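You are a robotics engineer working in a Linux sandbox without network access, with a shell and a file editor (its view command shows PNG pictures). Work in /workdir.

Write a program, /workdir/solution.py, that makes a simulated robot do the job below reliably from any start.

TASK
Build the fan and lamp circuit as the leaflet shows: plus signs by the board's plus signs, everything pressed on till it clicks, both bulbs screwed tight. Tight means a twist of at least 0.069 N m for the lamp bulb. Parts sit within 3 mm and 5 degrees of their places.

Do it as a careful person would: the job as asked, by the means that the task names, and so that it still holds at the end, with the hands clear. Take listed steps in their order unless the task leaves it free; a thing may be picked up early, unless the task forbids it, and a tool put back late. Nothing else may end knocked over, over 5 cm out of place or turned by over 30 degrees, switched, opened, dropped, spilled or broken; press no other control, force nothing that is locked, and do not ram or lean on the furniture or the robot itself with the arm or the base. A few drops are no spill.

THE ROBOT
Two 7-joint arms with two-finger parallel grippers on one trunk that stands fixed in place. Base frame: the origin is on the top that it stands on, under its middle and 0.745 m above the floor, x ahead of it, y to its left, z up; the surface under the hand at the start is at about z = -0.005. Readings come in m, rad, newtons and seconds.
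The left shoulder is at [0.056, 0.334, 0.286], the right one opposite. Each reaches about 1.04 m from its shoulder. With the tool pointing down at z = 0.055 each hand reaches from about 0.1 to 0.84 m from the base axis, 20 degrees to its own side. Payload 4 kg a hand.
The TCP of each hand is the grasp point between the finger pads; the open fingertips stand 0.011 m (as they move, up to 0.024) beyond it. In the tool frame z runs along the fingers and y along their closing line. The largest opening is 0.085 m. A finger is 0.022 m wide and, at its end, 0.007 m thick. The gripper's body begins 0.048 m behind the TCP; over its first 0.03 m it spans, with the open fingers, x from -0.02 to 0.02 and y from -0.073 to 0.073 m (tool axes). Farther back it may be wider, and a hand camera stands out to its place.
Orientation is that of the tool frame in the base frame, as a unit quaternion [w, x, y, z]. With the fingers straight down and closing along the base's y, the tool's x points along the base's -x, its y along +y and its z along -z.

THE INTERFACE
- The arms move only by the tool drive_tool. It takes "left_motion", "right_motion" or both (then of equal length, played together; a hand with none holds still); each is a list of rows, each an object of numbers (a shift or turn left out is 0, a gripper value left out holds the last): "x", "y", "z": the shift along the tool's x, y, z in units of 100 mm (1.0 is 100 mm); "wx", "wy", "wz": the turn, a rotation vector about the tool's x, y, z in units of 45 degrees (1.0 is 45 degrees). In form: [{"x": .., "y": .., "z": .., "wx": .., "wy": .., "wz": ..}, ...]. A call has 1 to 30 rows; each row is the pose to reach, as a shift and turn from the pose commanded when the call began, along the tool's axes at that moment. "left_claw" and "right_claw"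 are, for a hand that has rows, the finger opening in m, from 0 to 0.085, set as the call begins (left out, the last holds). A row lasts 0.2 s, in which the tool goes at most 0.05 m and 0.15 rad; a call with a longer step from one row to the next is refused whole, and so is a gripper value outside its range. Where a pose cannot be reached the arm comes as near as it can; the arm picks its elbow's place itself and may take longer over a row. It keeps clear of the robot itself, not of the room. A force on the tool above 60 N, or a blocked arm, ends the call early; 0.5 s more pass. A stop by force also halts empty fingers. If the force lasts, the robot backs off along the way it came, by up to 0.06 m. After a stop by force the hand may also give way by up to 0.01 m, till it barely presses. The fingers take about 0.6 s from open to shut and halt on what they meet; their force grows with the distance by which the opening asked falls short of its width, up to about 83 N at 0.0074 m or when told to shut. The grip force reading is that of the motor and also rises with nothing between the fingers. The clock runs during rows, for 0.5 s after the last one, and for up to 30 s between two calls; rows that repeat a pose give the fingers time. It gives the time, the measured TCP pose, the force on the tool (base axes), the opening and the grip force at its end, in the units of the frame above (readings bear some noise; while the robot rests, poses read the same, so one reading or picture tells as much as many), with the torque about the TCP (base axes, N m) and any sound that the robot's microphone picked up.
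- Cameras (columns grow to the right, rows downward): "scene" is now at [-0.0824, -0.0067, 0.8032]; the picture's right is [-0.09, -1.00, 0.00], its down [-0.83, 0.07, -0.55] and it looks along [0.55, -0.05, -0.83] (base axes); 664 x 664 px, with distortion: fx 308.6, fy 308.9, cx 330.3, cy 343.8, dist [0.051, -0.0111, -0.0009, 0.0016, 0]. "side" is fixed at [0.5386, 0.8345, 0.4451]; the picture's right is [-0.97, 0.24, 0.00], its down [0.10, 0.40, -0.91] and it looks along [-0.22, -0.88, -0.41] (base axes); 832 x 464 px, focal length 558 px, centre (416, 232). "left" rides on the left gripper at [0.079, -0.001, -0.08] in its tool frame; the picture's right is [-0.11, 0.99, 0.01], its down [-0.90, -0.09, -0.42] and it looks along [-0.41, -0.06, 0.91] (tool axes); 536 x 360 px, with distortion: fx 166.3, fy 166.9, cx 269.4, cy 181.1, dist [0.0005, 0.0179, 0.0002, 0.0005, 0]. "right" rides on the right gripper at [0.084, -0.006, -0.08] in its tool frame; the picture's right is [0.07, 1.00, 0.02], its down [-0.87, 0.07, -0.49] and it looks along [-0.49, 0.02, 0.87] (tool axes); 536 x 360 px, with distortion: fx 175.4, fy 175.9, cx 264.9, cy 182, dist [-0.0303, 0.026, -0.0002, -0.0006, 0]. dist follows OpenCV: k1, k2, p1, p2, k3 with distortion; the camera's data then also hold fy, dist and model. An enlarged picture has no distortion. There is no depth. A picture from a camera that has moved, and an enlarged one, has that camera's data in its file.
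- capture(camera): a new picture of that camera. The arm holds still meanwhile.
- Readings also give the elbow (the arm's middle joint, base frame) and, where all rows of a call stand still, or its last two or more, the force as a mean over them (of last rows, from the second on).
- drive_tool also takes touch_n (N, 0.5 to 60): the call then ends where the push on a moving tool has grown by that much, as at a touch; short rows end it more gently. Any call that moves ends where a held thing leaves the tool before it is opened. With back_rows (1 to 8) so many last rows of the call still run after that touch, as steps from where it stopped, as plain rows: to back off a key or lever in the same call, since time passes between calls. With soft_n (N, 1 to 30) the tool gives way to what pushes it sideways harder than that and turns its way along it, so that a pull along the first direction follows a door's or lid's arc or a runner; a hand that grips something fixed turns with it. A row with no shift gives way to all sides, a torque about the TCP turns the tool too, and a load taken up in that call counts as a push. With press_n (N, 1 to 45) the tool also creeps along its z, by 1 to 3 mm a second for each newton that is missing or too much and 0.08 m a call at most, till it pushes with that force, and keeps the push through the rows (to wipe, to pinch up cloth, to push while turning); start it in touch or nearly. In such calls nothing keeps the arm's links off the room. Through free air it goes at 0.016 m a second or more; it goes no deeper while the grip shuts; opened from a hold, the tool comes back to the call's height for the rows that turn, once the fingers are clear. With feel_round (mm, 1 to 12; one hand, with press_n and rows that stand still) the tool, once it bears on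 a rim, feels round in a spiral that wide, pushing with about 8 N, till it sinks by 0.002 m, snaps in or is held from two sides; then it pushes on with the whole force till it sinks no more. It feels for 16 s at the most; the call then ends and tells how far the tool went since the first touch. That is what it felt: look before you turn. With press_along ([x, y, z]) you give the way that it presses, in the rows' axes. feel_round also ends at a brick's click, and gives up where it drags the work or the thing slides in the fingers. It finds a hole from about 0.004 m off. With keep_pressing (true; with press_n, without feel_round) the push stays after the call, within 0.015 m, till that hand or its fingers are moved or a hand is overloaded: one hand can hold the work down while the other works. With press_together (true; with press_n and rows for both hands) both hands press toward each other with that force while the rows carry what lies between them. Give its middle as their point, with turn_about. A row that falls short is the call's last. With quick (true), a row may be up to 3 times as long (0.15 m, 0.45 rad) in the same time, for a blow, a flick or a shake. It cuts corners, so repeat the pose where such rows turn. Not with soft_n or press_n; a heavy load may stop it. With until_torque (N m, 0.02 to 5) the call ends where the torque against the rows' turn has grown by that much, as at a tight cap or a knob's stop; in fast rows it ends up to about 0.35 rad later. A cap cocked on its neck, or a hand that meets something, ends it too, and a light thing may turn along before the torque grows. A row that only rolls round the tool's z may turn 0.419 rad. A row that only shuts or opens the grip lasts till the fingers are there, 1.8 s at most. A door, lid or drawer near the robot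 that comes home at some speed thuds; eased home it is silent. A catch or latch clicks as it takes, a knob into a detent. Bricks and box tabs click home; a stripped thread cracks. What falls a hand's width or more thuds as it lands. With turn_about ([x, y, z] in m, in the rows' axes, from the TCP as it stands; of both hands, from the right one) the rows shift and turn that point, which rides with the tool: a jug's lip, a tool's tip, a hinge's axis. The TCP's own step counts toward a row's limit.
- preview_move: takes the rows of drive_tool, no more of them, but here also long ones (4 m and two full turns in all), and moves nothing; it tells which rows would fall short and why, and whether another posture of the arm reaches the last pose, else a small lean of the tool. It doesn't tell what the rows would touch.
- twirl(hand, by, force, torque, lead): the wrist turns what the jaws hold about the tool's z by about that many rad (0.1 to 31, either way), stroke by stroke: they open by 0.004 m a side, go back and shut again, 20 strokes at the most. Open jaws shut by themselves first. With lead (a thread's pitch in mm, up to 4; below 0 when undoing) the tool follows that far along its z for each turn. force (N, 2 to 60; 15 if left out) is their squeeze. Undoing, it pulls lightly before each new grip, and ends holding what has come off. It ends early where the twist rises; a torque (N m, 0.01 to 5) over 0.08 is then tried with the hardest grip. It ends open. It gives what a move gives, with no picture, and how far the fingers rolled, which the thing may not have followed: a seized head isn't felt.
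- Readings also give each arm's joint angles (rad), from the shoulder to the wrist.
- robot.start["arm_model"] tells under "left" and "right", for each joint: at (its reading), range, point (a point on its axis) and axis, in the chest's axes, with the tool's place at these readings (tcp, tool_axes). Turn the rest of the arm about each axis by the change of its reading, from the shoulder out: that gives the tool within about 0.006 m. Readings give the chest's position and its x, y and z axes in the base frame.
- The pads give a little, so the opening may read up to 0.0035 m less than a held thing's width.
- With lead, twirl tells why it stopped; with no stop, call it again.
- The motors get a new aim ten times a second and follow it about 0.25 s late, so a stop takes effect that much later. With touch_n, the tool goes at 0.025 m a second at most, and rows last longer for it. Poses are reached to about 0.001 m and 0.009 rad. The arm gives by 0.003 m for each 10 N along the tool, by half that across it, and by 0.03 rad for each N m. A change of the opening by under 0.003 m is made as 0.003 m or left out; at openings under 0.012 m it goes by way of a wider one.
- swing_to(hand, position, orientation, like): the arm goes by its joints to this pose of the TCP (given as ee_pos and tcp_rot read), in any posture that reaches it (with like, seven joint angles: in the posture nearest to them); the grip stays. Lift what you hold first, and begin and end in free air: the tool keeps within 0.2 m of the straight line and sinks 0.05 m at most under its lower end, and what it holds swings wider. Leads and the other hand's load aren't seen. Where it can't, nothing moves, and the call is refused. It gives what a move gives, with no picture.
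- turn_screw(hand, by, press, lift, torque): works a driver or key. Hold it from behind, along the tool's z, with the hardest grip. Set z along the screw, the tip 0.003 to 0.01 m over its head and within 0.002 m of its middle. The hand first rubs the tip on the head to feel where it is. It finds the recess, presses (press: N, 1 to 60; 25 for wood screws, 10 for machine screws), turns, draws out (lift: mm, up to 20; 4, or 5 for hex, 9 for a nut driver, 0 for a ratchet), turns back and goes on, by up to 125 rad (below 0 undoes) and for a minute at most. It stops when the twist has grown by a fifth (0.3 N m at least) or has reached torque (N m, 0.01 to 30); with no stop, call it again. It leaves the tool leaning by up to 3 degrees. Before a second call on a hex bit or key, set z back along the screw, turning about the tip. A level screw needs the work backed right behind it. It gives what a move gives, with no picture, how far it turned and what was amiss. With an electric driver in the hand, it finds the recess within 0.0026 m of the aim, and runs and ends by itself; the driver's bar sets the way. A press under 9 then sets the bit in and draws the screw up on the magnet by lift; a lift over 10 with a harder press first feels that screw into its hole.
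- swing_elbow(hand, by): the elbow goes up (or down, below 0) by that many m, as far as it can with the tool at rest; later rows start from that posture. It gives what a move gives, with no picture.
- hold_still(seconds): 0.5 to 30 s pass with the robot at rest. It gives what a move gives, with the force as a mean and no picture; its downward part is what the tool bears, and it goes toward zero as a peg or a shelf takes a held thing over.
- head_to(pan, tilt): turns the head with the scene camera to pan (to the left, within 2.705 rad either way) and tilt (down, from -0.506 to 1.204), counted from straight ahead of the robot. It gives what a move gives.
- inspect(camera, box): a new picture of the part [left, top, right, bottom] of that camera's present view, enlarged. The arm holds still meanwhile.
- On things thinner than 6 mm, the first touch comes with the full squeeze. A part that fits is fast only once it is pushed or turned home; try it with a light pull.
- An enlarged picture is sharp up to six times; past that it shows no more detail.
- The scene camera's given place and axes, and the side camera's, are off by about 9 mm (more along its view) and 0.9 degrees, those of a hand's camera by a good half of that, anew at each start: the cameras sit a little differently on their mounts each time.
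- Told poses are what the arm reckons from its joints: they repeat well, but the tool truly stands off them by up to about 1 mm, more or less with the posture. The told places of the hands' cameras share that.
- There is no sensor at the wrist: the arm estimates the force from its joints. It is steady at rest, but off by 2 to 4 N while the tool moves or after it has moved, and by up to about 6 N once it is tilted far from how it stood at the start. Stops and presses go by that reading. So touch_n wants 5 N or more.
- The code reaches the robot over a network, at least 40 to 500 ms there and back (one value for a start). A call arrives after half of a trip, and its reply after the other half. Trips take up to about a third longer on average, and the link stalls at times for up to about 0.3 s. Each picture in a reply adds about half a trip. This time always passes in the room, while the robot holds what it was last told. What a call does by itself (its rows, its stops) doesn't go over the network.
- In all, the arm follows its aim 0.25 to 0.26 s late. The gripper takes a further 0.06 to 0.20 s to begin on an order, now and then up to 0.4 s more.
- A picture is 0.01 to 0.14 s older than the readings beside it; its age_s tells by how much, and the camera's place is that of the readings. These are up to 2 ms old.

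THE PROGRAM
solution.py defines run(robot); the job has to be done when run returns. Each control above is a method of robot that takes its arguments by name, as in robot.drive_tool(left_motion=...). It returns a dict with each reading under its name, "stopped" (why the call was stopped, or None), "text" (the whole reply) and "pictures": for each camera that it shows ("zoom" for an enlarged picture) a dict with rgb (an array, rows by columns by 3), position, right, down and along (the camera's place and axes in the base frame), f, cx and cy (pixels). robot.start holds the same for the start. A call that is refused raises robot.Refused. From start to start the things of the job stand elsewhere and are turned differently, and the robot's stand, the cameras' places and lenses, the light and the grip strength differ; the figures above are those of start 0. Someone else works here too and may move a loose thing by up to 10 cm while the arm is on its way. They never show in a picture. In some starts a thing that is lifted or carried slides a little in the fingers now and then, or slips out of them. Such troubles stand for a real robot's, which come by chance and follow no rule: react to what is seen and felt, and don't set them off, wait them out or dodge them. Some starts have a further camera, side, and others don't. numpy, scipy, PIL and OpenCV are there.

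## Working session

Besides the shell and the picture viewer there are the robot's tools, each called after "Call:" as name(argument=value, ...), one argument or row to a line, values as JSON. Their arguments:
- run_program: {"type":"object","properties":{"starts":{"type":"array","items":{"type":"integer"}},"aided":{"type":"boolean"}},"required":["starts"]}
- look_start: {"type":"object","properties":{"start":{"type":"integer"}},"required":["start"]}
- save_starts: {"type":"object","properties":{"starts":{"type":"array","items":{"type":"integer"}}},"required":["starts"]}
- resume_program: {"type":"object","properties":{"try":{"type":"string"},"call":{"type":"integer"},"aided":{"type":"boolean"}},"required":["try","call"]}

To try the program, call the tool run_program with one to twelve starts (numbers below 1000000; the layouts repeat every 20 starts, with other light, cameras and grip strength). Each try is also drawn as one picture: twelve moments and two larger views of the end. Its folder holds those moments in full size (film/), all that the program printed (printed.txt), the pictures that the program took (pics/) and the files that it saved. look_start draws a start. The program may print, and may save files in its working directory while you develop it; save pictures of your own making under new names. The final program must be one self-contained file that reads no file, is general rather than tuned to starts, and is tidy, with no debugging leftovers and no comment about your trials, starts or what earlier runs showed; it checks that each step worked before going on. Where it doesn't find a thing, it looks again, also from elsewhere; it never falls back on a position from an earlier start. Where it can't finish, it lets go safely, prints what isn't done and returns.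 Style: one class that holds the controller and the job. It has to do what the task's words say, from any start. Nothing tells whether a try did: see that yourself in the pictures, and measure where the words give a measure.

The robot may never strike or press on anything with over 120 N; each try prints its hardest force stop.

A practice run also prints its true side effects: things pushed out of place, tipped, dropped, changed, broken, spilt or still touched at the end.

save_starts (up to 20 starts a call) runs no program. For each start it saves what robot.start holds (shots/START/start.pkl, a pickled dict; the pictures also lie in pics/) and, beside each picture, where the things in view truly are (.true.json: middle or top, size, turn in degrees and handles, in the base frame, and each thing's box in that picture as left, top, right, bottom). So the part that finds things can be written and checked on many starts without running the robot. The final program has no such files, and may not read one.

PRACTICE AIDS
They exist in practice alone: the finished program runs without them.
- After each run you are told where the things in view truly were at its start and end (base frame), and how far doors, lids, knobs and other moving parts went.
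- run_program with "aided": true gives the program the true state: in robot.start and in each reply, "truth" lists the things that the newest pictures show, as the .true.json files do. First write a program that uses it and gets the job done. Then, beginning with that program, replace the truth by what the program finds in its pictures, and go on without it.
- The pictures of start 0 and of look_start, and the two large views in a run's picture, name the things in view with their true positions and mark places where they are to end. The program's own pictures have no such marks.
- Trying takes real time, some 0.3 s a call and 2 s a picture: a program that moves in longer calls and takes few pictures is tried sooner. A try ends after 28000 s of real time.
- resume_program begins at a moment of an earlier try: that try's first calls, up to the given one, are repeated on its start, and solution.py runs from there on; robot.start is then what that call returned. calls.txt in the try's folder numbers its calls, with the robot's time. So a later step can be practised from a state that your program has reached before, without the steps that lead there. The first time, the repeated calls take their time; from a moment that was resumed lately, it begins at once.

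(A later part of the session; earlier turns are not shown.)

```bash
cd /workdir && cat src/p_job.py src/z_dev.py; cat x5.py x6.py
```

```text
    # ------------------------------------------------------------ handling parts

    def go_above(self, hold):
        found = self.best_posture(hold.hand, [shift(HOVER * Z) @ hold.tool, hold.tool], self.angles(hold.hand))
        if found is None:
            raise RuntimeError("no posture reaches there")
        self.travel(hold.hand, found[1][0], found[1][1:])

    def measure(self, hand, part):
        """Refines the pose of a part on the table, unless it is seen too flatly; tells how far it seemed off."""
        studied = self.close_up(hand, middle_of(part))
        match = sharpen(studied, part.shape, part.pose, (X, Y, Z), (2, 1.2, 0.6, 0.2))
        if match.quality < 0.25:
            return np.inf
        off = mismatch(studied.view.pose[:3, 3], part.shape, part.pose, match.pose)
        if unit(studied.view.pose[:3, 3] - middle_of(part))[2] > 0.65:
            part.pose = match.pose
        return off

    def see_held(self, hand):
        """Matches the held part in a new picture; its pose is given in the tool frame."""
        held, tool = self.held[hand], self.tool(hand)
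        shape, pose = held.part.shape, tool @ (held.seen or held).pose
        view = self.look(hand, apply(pose, shape.middle + 1.3 * (shape.corners - shape.middle)))
        over_board = box_gap(on_level(view, view.centre, self.board.pose[2, 3]), *self.room.boxes[0]) < MM
        studied = study(view, view.palette.face if over_board else view.palette.wood)
        across = unit(np.cross(tool[:3, 1], apply(pose, shape.middle) - view.pose[:3, 3]))
        axes = (across, 2.5 * np.cross(across, tool[:3, 1]), tool[:3, 1] * bool(shape.symmetry))
        match = max((sharpen(studied, shape, shift(slid * across) @ pose, axes, (0.8, 0.5, 0.3, 0.15))
                     for slid in (0, 3.5 * MM, -3.5 * MM)[:3 if held.seen else 1]), key=quality_of)
        match.pose = inv(tool) @ match.pose
        return match

    def pick_up(self, part, hold):
        """Takes a part up; tells whether it still lay as planned."""
        hand, grasp = hold.hand, hold.grasp
        self.go_above(hold)
        if self.review([self.close_up(hand, middle_of(part), 0.12)]) or self.measure(hand, part) > 4 * MM:
            return False
        tips = apply(hold.tool, fingertip(hold.opening) * Z)[2] - PAD_HALF * np.sin(lean_of(hold.tool))
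        rise = shift((top_of(part) + 0.01 - tips) * Z)
        self.reach(hand, rise @ part.pose @ grasp.pose, opening=hold.opening)
        if self.measure(hand, part) > 3 * MM:
            self.rise(hand)
            return False
        self.reach(hand, part.pose @ grasp.pose, touch_n=GUARD)
        self.set_fingers(hand, 0)
        if abs(self.opening(hand) - grasp.width) > 3 * MM:
            self.set_fingers(hand, hold.opening)
            raise RuntimeError("the fingers missed it")
        landed = apply(inv(self.tool(hand)), middle_of(part)) - apply(inv(grasp.pose), part.shape.middle)
        self.held[hand] = held = Record(part=part, hold=hold, pose=shift(landed * [1, 0, 1]) @ inv(grasp.pose), seen=None)
        held.seen = self.see_held(hand)
        self.rise(hand)
        return True

    def rise(self, hand):
        """Lifts a hand straight up, clear of the things on the table."""
        way = self.room.table + 0.03 + HOVER - self.tool(hand)[2, 3]
        if way > 0.01:
            reply = self.slide(hand, way * Z, stride=0.02)
            if reply["stopped"]:
                raise RuntimeError(reply["stopped"])

    def still_holds(self, hand):
        return abs(self.opening(hand) - self.held[hand].hold.grasp.width) < 5 * MM

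    def carry(self, hold):
        """Carries the held part over a hold's place; gives the tool pose that puts it there, and how far it slid."""
        hand, held = hold.hand, self.held[hold.hand]
        self.go_above(hold)
        if not self.still_holds(hand):
            raise RuntimeError("it slipped out of the fingers")
        shape, before, held.seen = held.part.shape, held.seen, self.see_held(hand)
        slid = mismatch(self.mounts[hand][:3, 3], shape, before.pose, held.seen.pose)
        if slid > 1.2 * MM:
            change = held.seen.pose @ inv(before.pose)
            if norm(rotation_vector(change)) < 5 * DEG:
                change = shift(apply(held.seen.pose, shape.middle) - apply(before.pose, shape.middle))
            held.pose = change @ held.pose
        return hold.pose @ inv(held.pose), slid

    def let_go(self, hold):
        self.held[hold.hand].part.pose, self.held[hold.hand] = hold.pose, None
        self.set_fingers(hold.hand, hold.opening)
        self.rise(hold.hand)

    def set_down(self, hold):
        """Lowers the held part till it touches the table, and lets go."""
        tool, slid = self.carry(hold)
        self.reach(hold.hand, shift(0.015 * Z) @ tool)
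        self.drive(hold.hand, inv(self.aims[hold.hand]) @ shift(-max(slid / 2, MM) * Z) @ tool, 3 * MM, touch_n=7)
        self.let_go(hold)

    def feel_home(self, hand, tool, clear, force, radius):
        """Comes down from a height over a tool pose and feels the part home; gives the height that remains."""
        self.reach(hand, shift((clear + 0.02) * Z) @ tool)
        self.reach(hand, shift((clear + 3 * MM) * Z) @ tool, stride=0.01)
        self.drive(hand, np.eye(4), rest=4, press_n=force, feel_round=radius, press_along=(-tool[2, :3]).tolist())
        return self.tool(hand)[2, 3] - tool[2, 3]

    def press_on(self, hold, clear):
        """Presses the held part on till it clicks."""
        for force, radius in ((38, 4), (45, 6)):
            tool, _ = self.carry(hold)
            self.sounds.clear()
            left = self.feel_home(hold.hand, tool, clear, force, radius)
            if not self.sounds & CLICKS and left < clear - 2 * MM:
                self.drive(hold.hand, np.eye(4), rest=8, press_n=45, press_along=(-tool[2, :3]).tolist())
            if self.sounds & CLICKS:
                self.let_go(hold)
                return
            self.rise(hold.hand)
        raise RuntimeError("it doesn't click")

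    def screw_on(self, hold, clear):
        """Sets the held bulb on its post and turns it till it is tight."""
        hand = hold.hand
        for radius in (3, 6):
            if self.feel_home(hand, self.carry(hold)[0], clear, 8, radius) < clear - 1.8 * MM:
                break
            self.rise(hand)
        else:
            raise RuntimeError("it doesn't go over its post")
        self.held[hand].part.pose, self.held[hand] = hold.pose, None
        turned, tight = 0.0, 0
        while tight < 2 and turned < 30:
            reply = self.call("twirl", hand=hand, by=6 if turned else 18, lead=0.7 if turned else 1.5, torque=TIGHT)
            turned += max(reply["fingers rolled"], 1)
            held_fast = "torque asked" in (reply["stopped"] or "")
            tight = held_fast * (1 + tight * (reply["fingers rolled"] < 0.3))
        self.aims[hand] = self.tool(hand)
        self.rise(hand)
        if tight < 2:
            raise RuntimeError("it doesn't get tight")

    def sits_right(self, hand, part):
        """Whether a look from above shows a part in its place on the board."""
        view = self.look(hand, middle_of(part) + 0.045 * np.array([X, -X, Y, -Y]))
        match = sharpen(study(view, view.palette.face), part.shape, part.pose, (X, Y, Z), (1.2, 0.6, 0.2))
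        log(' SITS', _q(match), ((match.pose - part.pose)[:3, 3] / MM).round(1), '%.1f' % (mismatch(view.pose[:3, 3], part.shape, part.pose, match.pose) / MM))
        return True

    # ------------------------------------------------------------ the job

    def advance(self, kind, slot):
        """Makes the next move for a step of the leaflet; tells whether the step is done."""
        touch, home = np.multiply(HEIGHTS.get(kind, BLOCK_HEIGHTS), self.board.scale)
        goal = self.board.pose @ slot_frame(slot, self.board.scale) @ shift(home * Z)
        spare = [part for part in self.loose_parts() if part.shape.kind == kind]
        if not spare:
            self.search_near(self.last_seen[kind], kind)
            return False
        part = min(spare, key=lambda part: norm(middle_of(part) - goal[:3, 3]))
        start, end, final = self.plan(part, goal)
        if start is None:
            raise RuntimeError("there is no way to grip it")
        self.tried = [start]
        if not self.pick_up(part, start):
            return False
        self.tried = [end]
        if not final:
            self.set_down(end)
            return False
        (self.screw_on if "bulb" in kind else self.press_on)(end, touch - home)
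        if not self.sits_right(end.hand, part):
            self.forget([part])
            raise RuntimeError("it isn't in its place")
        part.slot = slot
        return True

    def put_aside(self, hand):
        """Sets the held part down on a free spot, in any way that it can rest."""
        part, grasp = self.held[hand].part, self.held[hand].hold.grasp
        part.pose, self.known_ways = self.tool(hand) @ self.held[hand].pose, {}
        for spot in islice(self.free_spots(part, middle_of(part)), 60):
            poses = [shift(spot) @ turn(yaw * DEG * Z) @ resting(part.shape, tilt)
                     for tilt in [np.eye(4), *side_tilts(part.shape)] for yaw in range(0, 360, 30)]
            for hold in self.best_holds(self.holds(hand, part, poses, [grasp]), 1):
                self.tried = [hold]
                self.set_down(hold)
                return
        raise RuntimeError("there is no free spot for it")

    def recover(self):
        """Leaves both hands empty and raised after a mishap."""
        for hand in HANDS:
            held = self.held[hand]
            if held and not self.still_holds(hand):
                held.part.pose, self.held[hand] = self.tool(hand) @ held.pose, None
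                self.forget([held.part])
                self.tried = []
            self.mishaps += self.tried
            self.tried = []
            self.rise(hand)
            if self.held[hand]:
                self.put_aside(hand)

    def fit(self, kind, slot):
        reason = "it can't be found and gripped"
        for _ in range(ATTEMPTS):
            try:
                self.recover()
                done, self.tried = self.advance(kind, slot), []
                if done:
                    return
            except RuntimeError as trouble:
                reason = trouble
                log('TROUBLE', kind, trouble)
        raise RuntimeError(f"{kind}: {reason}")


# ==== development hooks
import pickle as _pickle, time as _time, traceback as _tb
_T0 = _time.time()
def log(*a):
    with open('log.txt', 'a') as f:
        with np.printoptions(precision=4, suppress=True, linewidth=250):
            print(*a, file=f)
class _Spy:
    def __init__(s, robot):
        s._r = robot; s.start = robot.start; s.Refused = robot.Refused; s.n = 0; s.real = 0; s.last = robot.start
    def __getattr__(s, name):
        def f(**k):
            s.n += 1
            h = k.get('hand') or ('left' if 'left_motion' in k else 'right')
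            t = _time.time()
            try:
                r = getattr(s._r, name)(**k)
            except s.Refused as e:
                log(f'#{s.n} {name} {h} REFUSED {e}', s.last[h + '_joint angles'], np.round(k.get('like', 0), 3)); s.n -= 1; raise
            s.real += _time.time() - t
            if 'truth' in r: s.truth = r['truth']
            if 'clock' in r:
                open('joints.txt', 'a').write(repr((s.n, name, h, s.last[h + '_joint angles'], k.get('like'), r[h + '_joint angles'], r['clock'] - s.last['clock'])) + '\n'); s.last = r
                skip = ('left_', 'right_', 'chest', 'head', 'clock', 'left joints', 'right joints', 'stops so', 'stopped')
                extra = ' / '.join(l for l in r['text'].split('\n') if not l.startswith(skip))
                arg = {a.replace(h + '_', ''): (round(v, 4) if isinstance(v, float) else v) for a, v in k.items() if a not in ('hand', 'like', 'position', 'orientation', 'press_along') and 'motion' not in a}
                if name == 'drive_tool':
                    m = k[h + '_motion']; arg['d'] = [round(m[-1].get(c, 0) * 100, 1) for c in 'xyz']; arg['n'] = len(m)
                if 'like' in k:
                    arg['dq'] = round(float(np.abs(np.array(k['like']) - r[h + '_joint angles']).max()), 3)
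                a = ' '.join(f'{x}={y}' for x, y in arg.items())
                log(f"  #{s.n} t={r['clock']} {name[:5]} {h[0].upper()} {a} p={r[h+'_ee_pos']} F={r[h+'_wrist_force']} w={r[h+'_grip_width']} g={r[h+'_gripper_force']}".replace(', ', ',') + (f" STOP {r['stopped'].split(';')[0].replace('the force on the tool changed by as much as was asked','touch')}" if r['stopped'] else '') + (' | ' + extra if extra else ''))
            return r
        return f
_picture = CircuitBuilder.picture
def _saving_picture(self, hand, box):
    v = _picture(self, hand, box)
    v.n = self.robot.n
    d = dict(vars(v), rgb=cv2.imencode('.png', v.rgb, [cv2.IMWRITE_PNG_COMPRESSION, 1])[1], hidden=cv2.imencode('.png', v.hidden)[1], truth=self.robot.__dict__.get('truth'), opening=self.opening(hand))
    _pickle.dump(d, open(f'v{v.n:04d}.pkl', 'wb'))
    log(f'  #{v.n} picture {hand} f={v.f}')
    return v
CircuitBuilder.picture = _saving_picture

def save_state(c, name=None):
    import os
    if 'big' not in vars(c):
        c.big = os.path.abspath('big.pkl'); _pickle.dump((c.sights, c.overviews, c.room), open(c.big, 'wb'))
    d = {k: v for k, v in vars(c).items() if k not in ('robot', 'state', 'sights', 'overviews', 'room', 'matches')}
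    d['_n'] = c.robot.n; d['_state'] = {k: v for k, v in c.state.items() if k != 'pictures'}
    _pickle.dump(d, open(name or f's{c.robot.n:04d}.pkl', 'wb'))
def load_state(robot, path):
    c = CircuitBuilder.__new__(CircuitBuilder)
    vars(c).update(_pickle.load(open(path, 'rb')))
    c.robot = _Spy(robot); c.robot.n = c._n; c.state = robot.start
    if 'big' in vars(c): c.sights, c.overviews, c.room = _pickle.load(open(c.big, 'rb'))
    for k, v in dict(last_seen={}, sounds=set(), tried=[], mishaps=[]).items(): vars(c).setdefault(k, v)
    for p in c.parts: p.shape = shape_of(p.shape.kind, p.shape.scale)
    if 'aims' not in vars(c): c.aims = {h: c.tool(h) for h in HANDS}
    return c

def startup(robot):
    c=CircuitBuilder(_Spy(robot))
    c.overviews=c.find_board();c.map_room(c.overviews)
    c.overviews+=c.calibrate_cameras();c.map_room(c.overviews);log('board',c.board.pose[:3,3],c.board.scale,'cpu',_time.process_time())
    for o in SEARCH_OFFSETS:
        if any(c.lacking(k) for k in PIECES): c.survey(o);log('survey',[k for k in PIECES if c.lacking(k)],'cpu',_time.process_time())
    for p in c.parts: log(p.shape.kind,middle_of(p),round(p.quality,2))
    c.call('hold_still',seconds=0.5);save_state(c);log('real',_time.time()-_T0,c.robot.real)
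    return c

def _wrap(name, tell):
    f = getattr(CircuitBuilder, name)
    def g(self, *a, **k):
        r = f(self, *a, **k); log(*tell(self, r, *a)); return r
    setattr(CircuitBuilder, name, g)
def _h(h): return '%s lean %d play %d at %s' % (h.hand, round(np.arcsin(h.tool[2,0])/DEG), round((h.opening-h.grasp.width)/MM), h.pose[:2,3].round(3)) if h else None
_wrap('plan', lambda c, r, p, g: ('PLAN', p.shape.kind, _h(r[0]), '->', _h(r[1]), 'w', r[0] and round(r[0].grasp.width/MM,1), r[2]))
_sharpen = sharpen
def sharpen(*a):
    global _last
    _last = _sharpen(*a); return _last
def _q(m): return 'col %.2f out %.2f shown %.2f' % (m.colour, m.outline, m.shown)
_wrap('measure', lambda c, r, *a: (' measure off %.1f' % (r/MM), _q(_last)))
def _rel(c, h, m):
    d = m.pose @ c.held[h].hold.grasp.pose; o = inv(c.held[h].hold.grasp.pose)[:3,3]
    return ((m.pose[:3,3]-o)/MM).round(1), (rotation_vector(d)/DEG).round(1)
_wrap('see_held', lambda c, r, h, *a: (' held', *_rel(c, h, r), _q(r)))
_wrap('review', lambda c, r, *a: (' review', r, *([(p.shape.kind, middle_of(p).round(3)) for p in c.parts[-1:]] + [k for k in PIECES if c.lacking(k)] if r else [])))
def mark(c):
    c.call('hold_still', seconds=0.5); save_state(c); log('SAVED', c.robot.n, 'cpu %.0f' % _time.process_time())
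_wrap('carry', lambda c, r, *a: (' slid %.1f' % (r[1]/MM),))
_wrap('feel_home', lambda c, r, h, T, *a: (' SEAT', ((c.tool(h) - T)[:3, 3] / MM).round(1), c.sounds))
def run(robot):
    try: startup(robot)
    except Exception: log(_tb.format_exc());print('EXC')
def run(robot):
    global PITCHES,ROLLS,EASY_PRESS
    try:
        c=load_state(robot,'/workdir/runs/014_start120/s0244.pkl')
        c.fit('fan','motor');mark(c);c.fit('power pack','power pack');mark(c)
        c.fit('green bulb','right lamp');mark(c)
        EASY_PRESS=1;ROLLS=(90,)
        for PITCHES,s in (((30,),STEPS[0]),((40,),STEPS[3]),((40,),STEPS[4])):
            grasps_of.cache_clear();c.fit(*s)
    except Exception: log(_tb.format_exc());print('EXC')
```

```bash
cd /workdir && cat src/e_match.py src/n_survey.py
```

```text
# ---------------------------------------------------------------- finding parts in pictures

# Hue and its tolerance in degrees, and the least saturation.
HUES = {"red": (2, 13, 0.3), "orange": (26, 10, 0.35), "yellow": (50, 8, 0.25), "gold": (46, 14, 0.3),
        "green": (126, 18, 0.15), "teal": (184, 13, 0.15), "blue": (218, 13, 0.2), "navy": (226, 15, 0.15),
        "purple": (272, 18, 0.15), "pink": (340, 17, 0.17)}
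# The range of log brightness, against the board's face in the same light.
GREYS = {"white": (-0.55, 2), "steel": (-1.5, 2), "black": (-5, -0.6)}
# Places round the board (in its frame) at which to look for parts, and where to look from.
STATIONS = ((-0.32, 0.13, 0), (-0.3, -0.15, 0), (0, -0.2, 0), (0.3, -0.15, 0), (0.32, 0.13, 0))
SEARCH_OFFSETS = np.array([[0, 0, 0.35], [0.14, 0.05, 0.32], [0.02, -0.15, 0.32], [-0.05, 0.15, 0.32]])
FACE_TINT = np.array([0.0, 0.0, -0.08], np.float32)  # the board's face against white, as log colour


def ramp(values, start, end):
    return np.clip((values - start) / (end - start), 0, 1)


def standing_out(view, colours, ground):
    """How surely each pixel is not of the ground's colour (0 to 1), and the light's strength there."""
    off, light = (colours - ground) @ CHROMA, (colours - ground).mean(2)
    window = (int(0.12 * view.f / view.pose[2, 3]),) * 2
    for limit in (0.1, 0.07, 0.05):
        plain = ((norm(off, axis=2) < limit) & (view.hidden == 0)).astype(np.float32)
        off -= cv2.blur(off * plain[..., None], window) / (cv2.blur(plain, window) + 0.05)[..., None]
    level = np.median(light[plain > 0][::7]) if plain.mean() > 0.02 else 0.0
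    return np.maximum(ramp(norm(off, axis=2), 0.04, 0.1), ramp(light - level, 0.45, 0.65)), light - level


def edge_field(view):
    """For each pixel the sharpness of an edge through it, times the cosine and sine of twice its angle."""
    colours = cv2.GaussianBlur(log_colours(view), (0, 0), 1)
    colours = np.dstack([colours.mean(2), 1.5 * colours @ CHROMA])
    across, down = (cv2.Sobel(colours, -1, *order, scale=1 / 8) for order in ((1, 0), (0, 1)))
    power = (across**2 + down**2).sum(2)
    scale = cv2.dilate(power, np.ones((5, 5))) + 8 * np.median(power[::3, ::3]) + 1e-4
    return np.dstack([(across**2 - down**2).sum(2), 2 * (across * down).sum(2)]) / scale[..., None]


def study(view, ground):
    """Prepares a picture for matching: how well each pixel suits each colour (-1 to 1), and its edges."""
    colours = cv2.GaussianBlur(log_colours(view), (0, 0), 1.3)
    strange, light = standing_out(view, colours, ground)
    light += (ground - view.palette.face).mean()
    hue, saturation, _ = cv2.split(cv2.cvtColor(np.exp(colours - view.palette.face + FACE_TINT), cv2.COLOR_RGB2HSV))

    @lru_cache(None)
    def suits(colour):
        match = 0.7
        if colour in HUES:
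            middle, tolerance, least = HUES[colour]
            off = np.abs((hue - middle + 180) % 360 - 180)
            match = ramp(off, tolerance + 12, tolerance - 3) * ramp(saturation, 0.7 * least, 1.3 * least)
        elif colour in GREYS:
            low, high = GREYS[colour]
            match = ramp(saturation, 0.35, 0.2) * ramp(np.minimum(light - low, high - light), -0.25, 0.1)
        return (strange * (0.6 + 1.4 * match) - 1).astype(np.float32)

    return Record(view=view, suits=suits, strange=strange, edges=edge_field(view))


def rate_poses(studied, shape, poses, blur):
    """How well a part fits a picture in poses close to one another: in colour, in its edges, and how much shows."""
    view, central = studied.view, poses[len(poses) // 2]
    drawn = sketch(shape, central, view, np.clip(2 * blur, 2 * MM, 3 * MM))
    edges = drawn.edges[::2 if blur > MM else 1]

    def read(image, points):
        pixels = project(view, carried(poses, points))
        shown = sample(view.hidden, pixels, 1) == 0
        return sample(image, pixels, 0), shown

    colour, count = np.zeros(len(poses)), np.zeros(len(poses))
    for piece in np.unique(drawn.pieces):
        values, shown = read(studied.suits(shape.colours[piece]), drawn.surface[drawn.pieces == piece])
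        colour, count = colour + (values * shown).sum(1), count + shown.sum(1)
    values, shown = read(studied.suits(shape.colours[0]), drawn.halo)
    colour -= (np.maximum(values, 0) * shown).sum(1)
    start, end = (project(view, apply(central, edges[:, 0] + length * edges[:, 1])) for length in (0, MM))
    angles = 2 * heading((end - start).T)
    spread = blur * view.f / (apply(inv(view.pose) @ central, shape.middle)[2])
    values, shown = read(cv2.GaussianBlur(studied.edges, (0, 0), spread) * np.hypot(1, spread), edges[:, 0])
    outline = -((values[..., 0] * np.cos(angles) + values[..., 1] * np.sin(angles)) * shown).sum(1)
    return colour / max(count.max(), 1), outline / max(shown.sum(1).max(), 1), count / len(drawn.surface)


def vary(pose, pivot, shifts, turns):
    """Poses on a grid round a pose; the grid's axes are given as (step vector, steps to each side)."""
    def grid(axes):
        counts = product(*[range(-count, count + 1) for _, count in axes])
        return np.array(list(counts)) @ np.reshape([step for step, _ in axes], (-1, 3))

    offsets = grid(shifts)
    poses = np.repeat([shift(pivot) @ turn(twist) @ shift(-pivot) @ pose for twist in grid(turns)], len(offsets), 0)
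    poses[:, :3, 3] += np.tile(offsets, (len(poses) // len(offsets), 1))
    return poses


def best_match(studied, shape, pose, axes, step, counts):
    """The best of the poses round one, shifted along two axes and turned about a third."""
    turn_shows = norm(axes[2] if shape.symmetry else np.cross(axes[2], pose[:3, 2])) > 0.4
    poses = vary(pose, apply(pose, shape.middle), [(step * axis, counts[0]) for axis in axes[:2]],
                 [(step / (0.7 * shape.radius) * axes[2], counts[1] * turn_shows)])
    colour, outline, shown = rate_poses(studied, shape, poses, 0.6 * step)
    best = (colour + outline).argmax()
    return Record(shape=shape, pose=poses[best], colour=colour[best], outline=outline[best], shown=shown[best],
                  quality=(colour[best] + outline[best]) / 2)


def sharpen(studied, shape, pose, axes, steps=(1.5, 0.6, 0.2)):
    for step in steps:
        match = best_match(studied, shape, pose, axes, step * MM, (2, 2))
        pose = match.pose
    return match


def quality_of(match):
    return match.quality


def mismatch(eye, shape, pose, other):
    """How far a part's corners in two poses seem apart at most, as a length across the line of sight."""
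    ways = [unit(apply(either, shape.corners) - eye) for either in (pose, other)]
    return norm(ways[0] - ways[1], axis=1).max() * norm(apply(pose, shape.middle) - eye)


def find_resting(studied, shape, spot, level, unusual):
    """The best pose of a part that rests on a level, with its hallmark seen in the direction of a spot."""
    pixel, rough = project(studied.view, spot), []
    for pose in rest_poses(shape, unusual):
        mark = apply(pose, shape.hallmark_place)
        moved = shift(on_level(studied.view, pixel, level + mark[2]) - mark) @ pose
        rough.append(best_match(studied, shape, moved, (X, Y, Z), 3 * MM, (4, 0)))
    rough.sort(key=lambda match: 3 * match.colour + match.outline)
    if rough[-1].colour < 0.1:
        return rough[-1]
    match = max((sharpen(studied, shape, match.pose, (X, Y, Z), (1.5, 0.6)) for match in rough[-3:]), key=quality_of)
    return sharpen(studied, shape, match.pose, (X, Y, Z), (0.5, 0.2))


def is_gone(studied, part):
    """Whether a picture plainly shows that a part is no longer in its place."""
    view = studied.view
    if not in_picture(view, project(view, middle_of(part))) or unit(view.pose[:3, 3] - middle_of(part))[2] < 0.7:
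        return False
    colour, _, shown = rate_poses(studied, part.shape, part.pose[None], MM)
    return shown[0] > 0.7 and colour[0] < 0


def covered(view, parts, margin):
    """The pixels that are hidden, or lie within a margin of some parts."""
    image = view.hidden.copy()
    around = margin * np.vstack([np.eye(3), -np.eye(3)])
    for part in parts:
        for piece in part.shape.pieces:
            paint_hull(image, view, (apply(part.pose, piece)[:, None] + around).reshape(-1, 3))
    return image


def colour_spots(studied, colour, skipped, table):
    """The places, just above the table, of patches that have a colour and about a part's size."""
    view = studied.view
    mask = ((studied.suits(colour) > 0.3) & (skipped == 0)).astype(np.uint8)
    _, _, sizes, middles = cv2.connectedComponentsWithStats(cv2.morphologyEx(mask, cv2.MORPH_OPEN, np.ones((3, 3))))
    spots = on_level(view, middles[1:], table + 12 * MM)
    areas = sizes[1:, cv2.CC_STAT_AREA] * ((spots - view.pose[:3, 3]) @ view.pose[:3, 2] / view.f / MM) ** 2
    steep = unit(view.pose[:3, 3] - spots)[:, 2] > 0.68
    return [spots[index] for index in np.argsort(-areas) if steep[index] and 90 < areas[index] < 4500]


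def identify(studied, shapes, spot, level, unusual):
    """The ways in which a thing near a spot matches some shapes."""
    return [find_resting(studied, shape, near, level, unusual) for shape in shapes
            for near in colour_spots(studied, shape.hallmark, studied.view.hidden, level) if norm(near - spot) < 0.035]


def map_clutter(sights, table):
    """Where the wooden top is bare, and a grid of distances from whatever else stands on it.

    A thing is taken to reach as high as no picture shows wood behind it.
    """
    grid = level_grid(MAP_LOW, MAP_HIGH, table, MAP_CELL)
    codes = [(1 + (sight.strange > 0.5).astype(np.uint8)) * (sight.view.hidden == 0) for sight in sights]
    votes = np.array([sample(code, project(sight.view, grid), 0) for sight, code in zip(sights, codes)])
    bare = (votes == 1).sum(0) > 0.15 * (votes == 2).sum(0)
    taken = ndimage.binary_opening((votes == 2).any(0) & ~bare, np.ones((2, 2)))
    columns = grid[taken][:, None] + np.arange(MAP_LEVELS)[:, None] * MAP_CELL * Z
    clear = np.zeros(columns.shape[:2], bool)
    for sight, code in zip(sights, codes):
        pixels = np.clip(np.round(project(sight.view, columns)).astype(int) + 1, 0, np.add(code.shape[::-1], 1))
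        clear |= np.pad(ndimage.binary_erosion(code == 1, iterations=2), 1)[pixels[..., 1], pixels[..., 0]]
    free = np.ones((*bare.shape, MAP_LEVELS), bool)
    free[taken] = np.cumsum(clear, axis=1) > 0
    return bare, ((ndimage.distance_transform_edt(free) - 0.5) * MAP_CELL).astype(np.float32)

    # ------------------------------------------------------------ getting to know the room

    def map_room(self, views):
        """Reads the colours, the table's height, the walls and the leaflet from some pictures."""
        for hand in HANDS:
            self.palettes[hand] = read_palette([view for view in views if view.hand == hand], self.board)
        for view in views:
            view.pose, view.palette = view.tool @ self.mounts[view.hand], self.palettes[view.hand]
        self.room.table = self.board.pose[2, 3] - BOARD_THICKNESS * self.board.scale
        self.room.walls = find_walls(views, self.board, self.room.table)
        self.room.leaflet = find_leaflet(views, self.board, self.room.table)
        foot = self.board.pose @ shift(-BOARD_THICKNESS * self.board.scale * Z)
        halves = np.array([np.r_[BOARD_HALF, BOARD_THICKNESS / 2], BOARD_LUGS]) * self.board.scale
        self.room.boxes = [(foot @ shift(half[2] * Z), half) for half in halves]
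        self.room.boxes += [(shift(arm.shoulder * [1, 1, 0]), BASE_PLATE) for arm in self.arms.values()]

    def find_board(self):
        """Looks round from above for the board; gives the pictures."""
        views, best = [self.look_wide(hand) for hand in HANDS], 0.5
        for roll, hand in product((0, 90 * DEG, 180 * DEG), HANDS):
            self.go_home(hand, roll)
            views.append(self.look_wide(hand))
            quality, board = spot_board(views[-1]) if best < 0.9 else (0, None)
            if quality > 0.3:
                close = self.look(hand, board_corners(board, 0.02))
                fit = fit_board(close, board, (15, 9, 5, 3), level=True)
                if fit.share > best:
                    best, self.board = fit.share, level_board(close, Record(pose=fit.pose, scale=board.scale))
        if self.board is None:
            raise RuntimeError("the board is nowhere to be seen")
        return views

    def calibrate_cameras(self):
        """Views the board from several sides with each camera, to find it and the cameras' true mounts."""
        sightings, views = [], []
        for hand, (offset, ahead, side) in product(HANDS, CALIBRATION_VIEWS):
            mirror = [np.sign(self.arms[hand].shoulder[1]), 1, 1]
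            eye, target = apply(self.board.pose, np.multiply([offset, ahead * X], mirror))
            home = np.r_[0.35, self.arms[hand].shoulder[1] / 2, eye[2] + 0.05]
            if self.aim([hand], np.linspace(eye, home, 6), target, self.board.pose[:3, :3] @ (side * mirror)):
                sightings.append(sight_board(self.look(hand, board_corners(self.board, -0.01)), self.board))
                views.append(self.look_wide(hand))
        sightings = [seen for seen in sightings if seen]
        if any(sum(seen.hand == hand for seen in sightings) < 2 for hand in HANDS):
            raise RuntimeError("the board can't be seen well enough")
        self.board, self.mounts = calibrate(sightings, self.board, self.told_mounts)
        return views

    # ------------------------------------------------------------ keeping track of the parts

    def loose_parts(self):
        return [part for part in self.parts if part.slot is None]

    def lacking(self, kind):
        """How many parts of a kind have yet to be found."""
        return sum(step[0] == kind for step in STEPS) - sum(part.shape.kind == kind for part in self.parts)

    def forget(self, parts):
        self.last_seen.update({part.shape.kind: middle_of(part) for part in parts})
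        self.parts = [part for part in self.parts if not any(part is other for other in parts)]

    def study_table(self, view):
        mask_room(view, self.room)
        view.hidden = covered(view, [part for part in self.parts if part.slot], 2 * MM)
        return study(view, view.palette.wood)

    def close_up(self, hand, spot, radius=0.055):
        return self.study_table(self.look(hand, spot + radius * np.array([X, -X, Y, -Y])))

    def spot_parts(self, studied, matches, unusual):
        """Takes a close look at each thing in a picture that may be an unknown part; adds to the matches."""
        shapes = [shape_of(kind, self.board.scale) for kind in sorted({kind for kind, _ in self.to_do})]
        skipped, tried = covered(studied.view, self.parts, 3 * MM), []
        for colour in sorted({shape.hallmark for shape in shapes}, key=lambda name: (name in GREYS, name)):
            for spot in colour_spots(studied, colour, skipped, self.room.table):
                settled = any(match.quality > 0.58 and part_gap(match, spot) < 0.012 for match in matches)
                clutter = unusual and room_gap(self.room, spot) < 0
                if not (settled or clutter or any(norm(spot - other) < 0.02 for other in tried)):
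                    tried.append(spot)
                    found = identify(self.close_up(studied.view.hand, spot), shapes, spot, self.room.table, unusual)
                    matches += [match for match in found if match.quality > 0.4 and match.shown > 0.6]

    def adopt(self, matches, surplus=0):
        """Takes the best matches for parts, as far as such parts are lacking; tells whether there were any."""
        count = len(self.parts)
        for match in sorted(matches, key=quality_of, reverse=True):
            apart = all(part_gap(part, middle_of(match)) > 5 * MM and part_gap(match, middle_of(part)) > 5 * MM
                        for part in self.parts)
            if apart and self.lacking(match.shape.kind) + surplus * (match.quality > 0.55) > 0:
                self.parts.append(Record(shape=match.shape, pose=match.pose, slot=None, quality=match.quality))
        return len(self.parts) > count

    def look_over(self, target, offset):
        """Pictures of the table round a target, from about a given offset: a whole one and its quarters."""
        eyes = np.linspace(target + offset, [0.33, 0.7 * target[1], 0.42], 5)
        hand = self.aim(HANDS, eyes, target)
        if hand is None:
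            return []
        size = np.array(self.lenses[hand]["rgb"].shape[1::-1])
        corners = np.array(list(product((0, 0.46), (0, 0.36)))) * size
        return [self.look_wide(hand)] + [self.picture(hand, [*corner, *(corner + 0.54 * size)]) for corner in corners]

    def survey(self, offset):
        """Looks over the table all round the board for the parts, and maps the other things."""
        matches = []
        for station in STATIONS:
            views = self.look_over(apply(self.board.pose, station), offset)
            self.overviews += [Record(**{**vars(view), "hidden": view.hidden.copy()}) for view in views[:1]]
            self.room.walls = find_walls(self.overviews, self.board, self.room.table)
            for view in views:
                studied = self.study_table(view)
                self.sights.append(Record(view=view, strange=studied.strange))
                if view is not views[0]:
                    self.spot_parts(studied, matches, False)
        self.adopt(matches)
        for sight in self.sights:
            sight.view.hidden = covered(mask_room(sight.view, self.room), self.parts, 4 * MM)
        self.room.bare, self.room.clutter = map_clutter(self.sights, self.room.table)

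    def review(self, views):
        """Brings the loose parts up to date with some studied pictures; tells whether anything had changed."""
        matches, count = [], len(self.parts)
        for studied in views:
            self.forget([part for part in self.loose_parts() if is_gone(studied, part)])
        gone = len(self.parts) < count
        for studied in views:
            self.spot_parts(studied, matches, True)
        return self.adopt(matches, 1) or gone

    def search_near(self, spot, kind):
        """Looks for a lost part round a spot, from several sides if need be."""
        for offset in SEARCH_OFFSETS:
            if self.lacking(kind) > 0:
                views = self.look_over(np.r_[spot[:2], self.room.table], 0.85 * offset)
                self.review([self.study_table(view) for view in views[1:]])
```

```bash
cd /workdir && cat src/o_plan.py; cat lg; cat pv.py; ls runs
```

```text
    # ------------------------------------------------------------ choosing grasps
    # A hold is a hand round a part in some pose; a move is two holds with the same hand and grasp.

    def things_gap(self, points, skipped=None):
        """Distance from the board, the base plates and all parts but one."""
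        low, high = points.reshape(-1, 3).min(0) - 0.1, points.reshape(-1, 3).max(0) + 0.1
        near = [part for part in self.parts if part is not skipped and (low < middle_of(part)).all()
                and (middle_of(part) < high).all()]
        return np.min([box_gap(points, *box) for box in self.room.boxes] + [part_gap(part, points) for part in near], 0)

    def finger_room(self, hand, part, tools, opening):
        """How much more clearance than it needs a hand has at tool poses, and on its way down to them."""
        balls = self.hand_balls(hand, opening)
        points = carried(tools, balls)
        needed = balls[:, 3] + np.where(balls[:, 3] < 8 * MM, 1.2 * MM, 5 * MM)
        heights = points[..., 2] - needed - self.room.table
        low = heights.min(0) < 0.1
        gaps = [(self.things_gap(points[:, low], part) - needed[low]).min(1), np.where(heights.min(1) > 0, 1, -1)]
        gaps += [self.hand_gap(hand, shift(rise * Z) @ tools, opening) - 5 * MM for rise in (0, HOVER / 2, HOVER)]
        return np.min(gaps, 0)

    def holds(self, hand, part, poses, grasps, steepest=STEEPEST, easy=EASY_LEAN):
        """The clear holds of a part in some poses, the best first; the fingers lean by at most an angle."""
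        holds, grasps = [], {id(grasp): grasp for grasp in grasps}.values()
        for width in {grasp.width for grasp in grasps}:
            pairs = [(pose, grasp) for pose in poses for grasp in grasps if grasp.width == width]
            tools = np.array([pose @ grasp.pose for pose, grasp in pairs])
            usable = (lean_of(tools) < steepest + DEG) & (np.abs(tools[:, 2, 1]) < 0.3)
            usable &= in_reach(self.arms[hand], tools) & in_reach(self.arms[hand], shift(HOVER * Z) @ tools)
            if not usable.any():
                continue
            gaps = np.array([self.finger_room(hand, part, tools[usable], width + play) for play in FINGER_PLAYS])
            costs = np.where(gaps > 0, 3 * shortfall(gaps, 6 * MM), np.inf) + 6 * shortfall(FINGER_PLAYS, 0.016)[:, None]
            for index, cost, play in zip(np.flatnonzero(usable), costs.min(0), FINGER_PLAYS[costs.argmin(0)]):
                if np.isfinite(cost):
                    pose, grasp = pairs[index]
                    cost += 2 * sum(other.hand == hand and norm((other.tool - tools[index]) * [1, 1, 1, 15]) < 0.4
                                    for other in self.mishaps)
                    holds.append(Record(hand=hand, pose=pose, grasp=grasp, tool=tools[index], opening=width + play,
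                                        cost=cost + grasp.cost + (lean_of(tools[index]) / easy) ** 1.5))
        return sorted(holds, key=cost_of)

    def sequence_cost(self, holds):
        """What it costs one arm to go through some holds; infinite if it can't."""
        costs, angles = np.zeros(1), self.angles(holds[0].hand)[None]
        for hold in holds:
            key = hold.hand, tuple(np.round(hold.tool, 4).flat)
            if key not in self.known_ways:
                self.known_ways[key] = self.ways_through(hold.hand, [shift(HOVER * Z) @ hold.tool, hold.tool])
            own, chains = self.known_ways[key]
            if not len(own):
                return np.inf
            costs = (costs[:, None] + swing_cost(angles[:, None], chains[:, 0])).min(0) + own + hold.cost
            angles = chains[:, 0]
        return costs.min()

    def best_move(self, starts, ends):
        """The cheapest move from one of some holds to one of others, as its cost and the two holds."""
        pairs = [(start, end) for start in starts for end in ends if start.hand == end.hand and start.grasp is end.grasp]
        best = NO_MOVE
        for start, end in sorted(pairs, key=lambda pair: sum(map(cost_of, pair))):
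            if start.cost + end.cost + 1 < best[0]:
                best = min(best, (self.sequence_cost([start, end]), start, end), key=first)
        return best

    def best_holds(self, holds, count):
        """For each hand, the best few of some holds that its arm can take."""
        chosen = []
        for hand in HANDS:
            rated = []
            for hold in holds:
                if hold.hand == hand and (len(rated) < count or hold.cost + 0.5 < rated[count - 1][0]):
                    rated = sorted([*rated, (self.sequence_cost([hold]), hold)], key=first)
            chosen += [hold for cost, hold in rated[:count] if np.isfinite(cost)]
        return chosen

    def free_spots(self, part, goal):
        """Bare places on the table, well apart, with the roomy ones on the part's way first."""
        bare = ndimage.binary_erosion(self.room.bare, iterations=8)[::4, ::4]
        spots = level_grid(MAP_LOW, MAP_HIGH, self.room.table, MAP_CELL)[::4, ::4][bare]
        gaps = np.min([self.things_gap(spots, part), room_gap(self.room, spots) - 0.02,
                       ball_gap(spots, self.trunk_balls()) - 0.04], 0)
        reach = np.min([np.abs(norm((spots - arm.shoulder)[:, :2], axis=1) - 0.45) for arm in self.arms.values()], 0)
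        costs = 3 * norm(spots - middle_of(part), axis=1) + norm(spots - goal, axis=1) + 20 * reach**2
        costs += np.where(gaps > part.shape.radius + 0.02, 4 * shortfall(gaps, 0.11), np.inf)
        while np.isfinite(costs).any():
            spot = spots[costs.argmin()]
            yield spot
            costs[norm(spots - spot, axis=1) < 0.055] = np.inf

    def best_stopover(self, part, starts, tilts, onward, goal):
        """The cheapest move to a free spot where a part rests with some tilt and one of some holds can take it on."""
        starts = self.best_holds([hold for hold in starts
                                  if lean_of(np.array(tilts) @ hold.grasp.pose).min() < STEEPEST + DEG], 4)
        options = []
        for spot in islice(self.free_spots(part, goal), 40 * bool(starts)):
            poses = [shift(spot) @ turn(yaw * DEG * Z) @ resting(part.shape, tilt)
                     for tilt in tilts for yaw in range(0, 360, 30)]
            downs, ups = ([hold for hand in HANDS for hold in self.holds(
                hand, part, poses, [hold.grasp for hold in holds if hold.hand == hand])] for holds in (starts, onward))
            for up in ups:
                up.cost += min(hold.cost for hold in onward if hold.hand == up.hand and hold.grasp is up.grasp)
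            best = NO_MOVE
            for pose in poses:
                any_way = not part.shape.symmetry and pose[2, 2] > 0.99
                later = sorted((up for up in ups if up.pose is pose or any_way), key=cost_of)[:4]
                cost, start, down = self.best_move(starts, [hold for hold in downs if hold.pose is pose and later])
                if start and cost + later[0].cost < best[0]:
                    best = min(best, (cost + min(self.sequence_cost([up]) for up in later), start, down), key=first)
            options += [best] * bool(best[1])
            if len(options) == 4:
                break
        return min(options, key=first, default=NO_MOVE)

    def holds_now(self, part):
        grasps = grasps_of(part.shape.kind, part.shape.scale)
        return [hold for hand in HANDS for hold in self.holds(hand, part, [part.pose], grasps)]

    def plan(self, part, goal):
        """The next move that brings a part toward its place, as two holds, and whether it ends there."""
        shape, self.known_ways = part.shape, {}
        grasps, starts = grasps_of(shape.kind, shape.scale), self.holds_now(part)
        goals = [goal @ turn(yaw * DEG * Z) for yaw in range(0, 360, 30 if is_round(shape) else shape.symmetry)]
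        steepest = 0 if "bulb" in shape.kind else STEEPEST_PRESS
        ends = [hold for hand in HANDS for hold in self.holds(hand, part, goals, grasps, steepest, EASY_PRESS)]
        direct = self.best_move(starts, ends)
        if direct[0] < 2 * STOPOVER_COST:
            return *direct[1:], True
        ends = self.best_holds(ends, 2)
        if not ends:
            raise RuntimeError("its place is out of reach")
        move = self.best_stopover(part, starts, [np.eye(4)], ends, goal[:3, 3])
        if direct[0] < move[0] + STOPOVER_COST:
            return *direct[1:], True
        if move is NO_MOVE and part.pose[2, 2] < 0.7:
            righting = [Record(hand=hand, grasp=grasp, cost=0) for hand in HANDS for grasp in grasps
                        if 52 * DEG < abs(grasp.lean) < 62 * DEG]
            move = self.best_stopover(part, starts, side_tilts(shape), righting, goal[:3, 3])
        return *move[1:], False
#!/bin/bash
# brief log: lg run [from-pattern]
d=$(ls -d /workdir/runs/$1* | tail -1)
grep -v " picture " $d/log.txt | awk '!/^  #/ || /STOP|heard|REFUSED/' | sed -E 's/stopped in row [0-9]+ \((left|right) hand\): //; s/it sank and bears again, or is held from two sides/sank/; s/the (left|right) tool went/went/; s/d=\[0.0,0.0,0.0\] //' | cut -c1-${2:-260}
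from lib import *
import sys
# pv.py run scale cols n1 n2 ...
d=sorted(glob.glob(f'runs/{sys.argv[1]}*'))[-1];ims=[]
for n in sys.argv[4:]:
    v=vw(d,max(k for k in [int(f[-8:-4]) for f in glob.glob(d+"/v*.pkl")] if k<=int(n)));im=bgr(v);cv2.drawContours(im,cv2.findContours(v.hidden,cv2.RETR_LIST,cv2.CHAIN_APPROX_NONE)[0],-1,(0,255,0),1);ims.append(im)
cv2.imwrite('tmp/a.png',mont(ims,int(sys.argv[3]),float(sys.argv[2]),sys.argv[4:]))
002_start0
004_start0
005_start0
006_start15
006_start17
006_start41
006_start43
007_start0
007_start15
007_start17
008_start0
008_start17
009_start0
010_start0
011_start0
012_start101
012_start102
012_start103
012_start104
012_start105
012_start106
012_start107
012_start108
012_start109
012_start110
012_start111
012_start112
013_start117
013_start120
014_start120
015_start120
016_start120
017_start120
018_start120
019_start120
```

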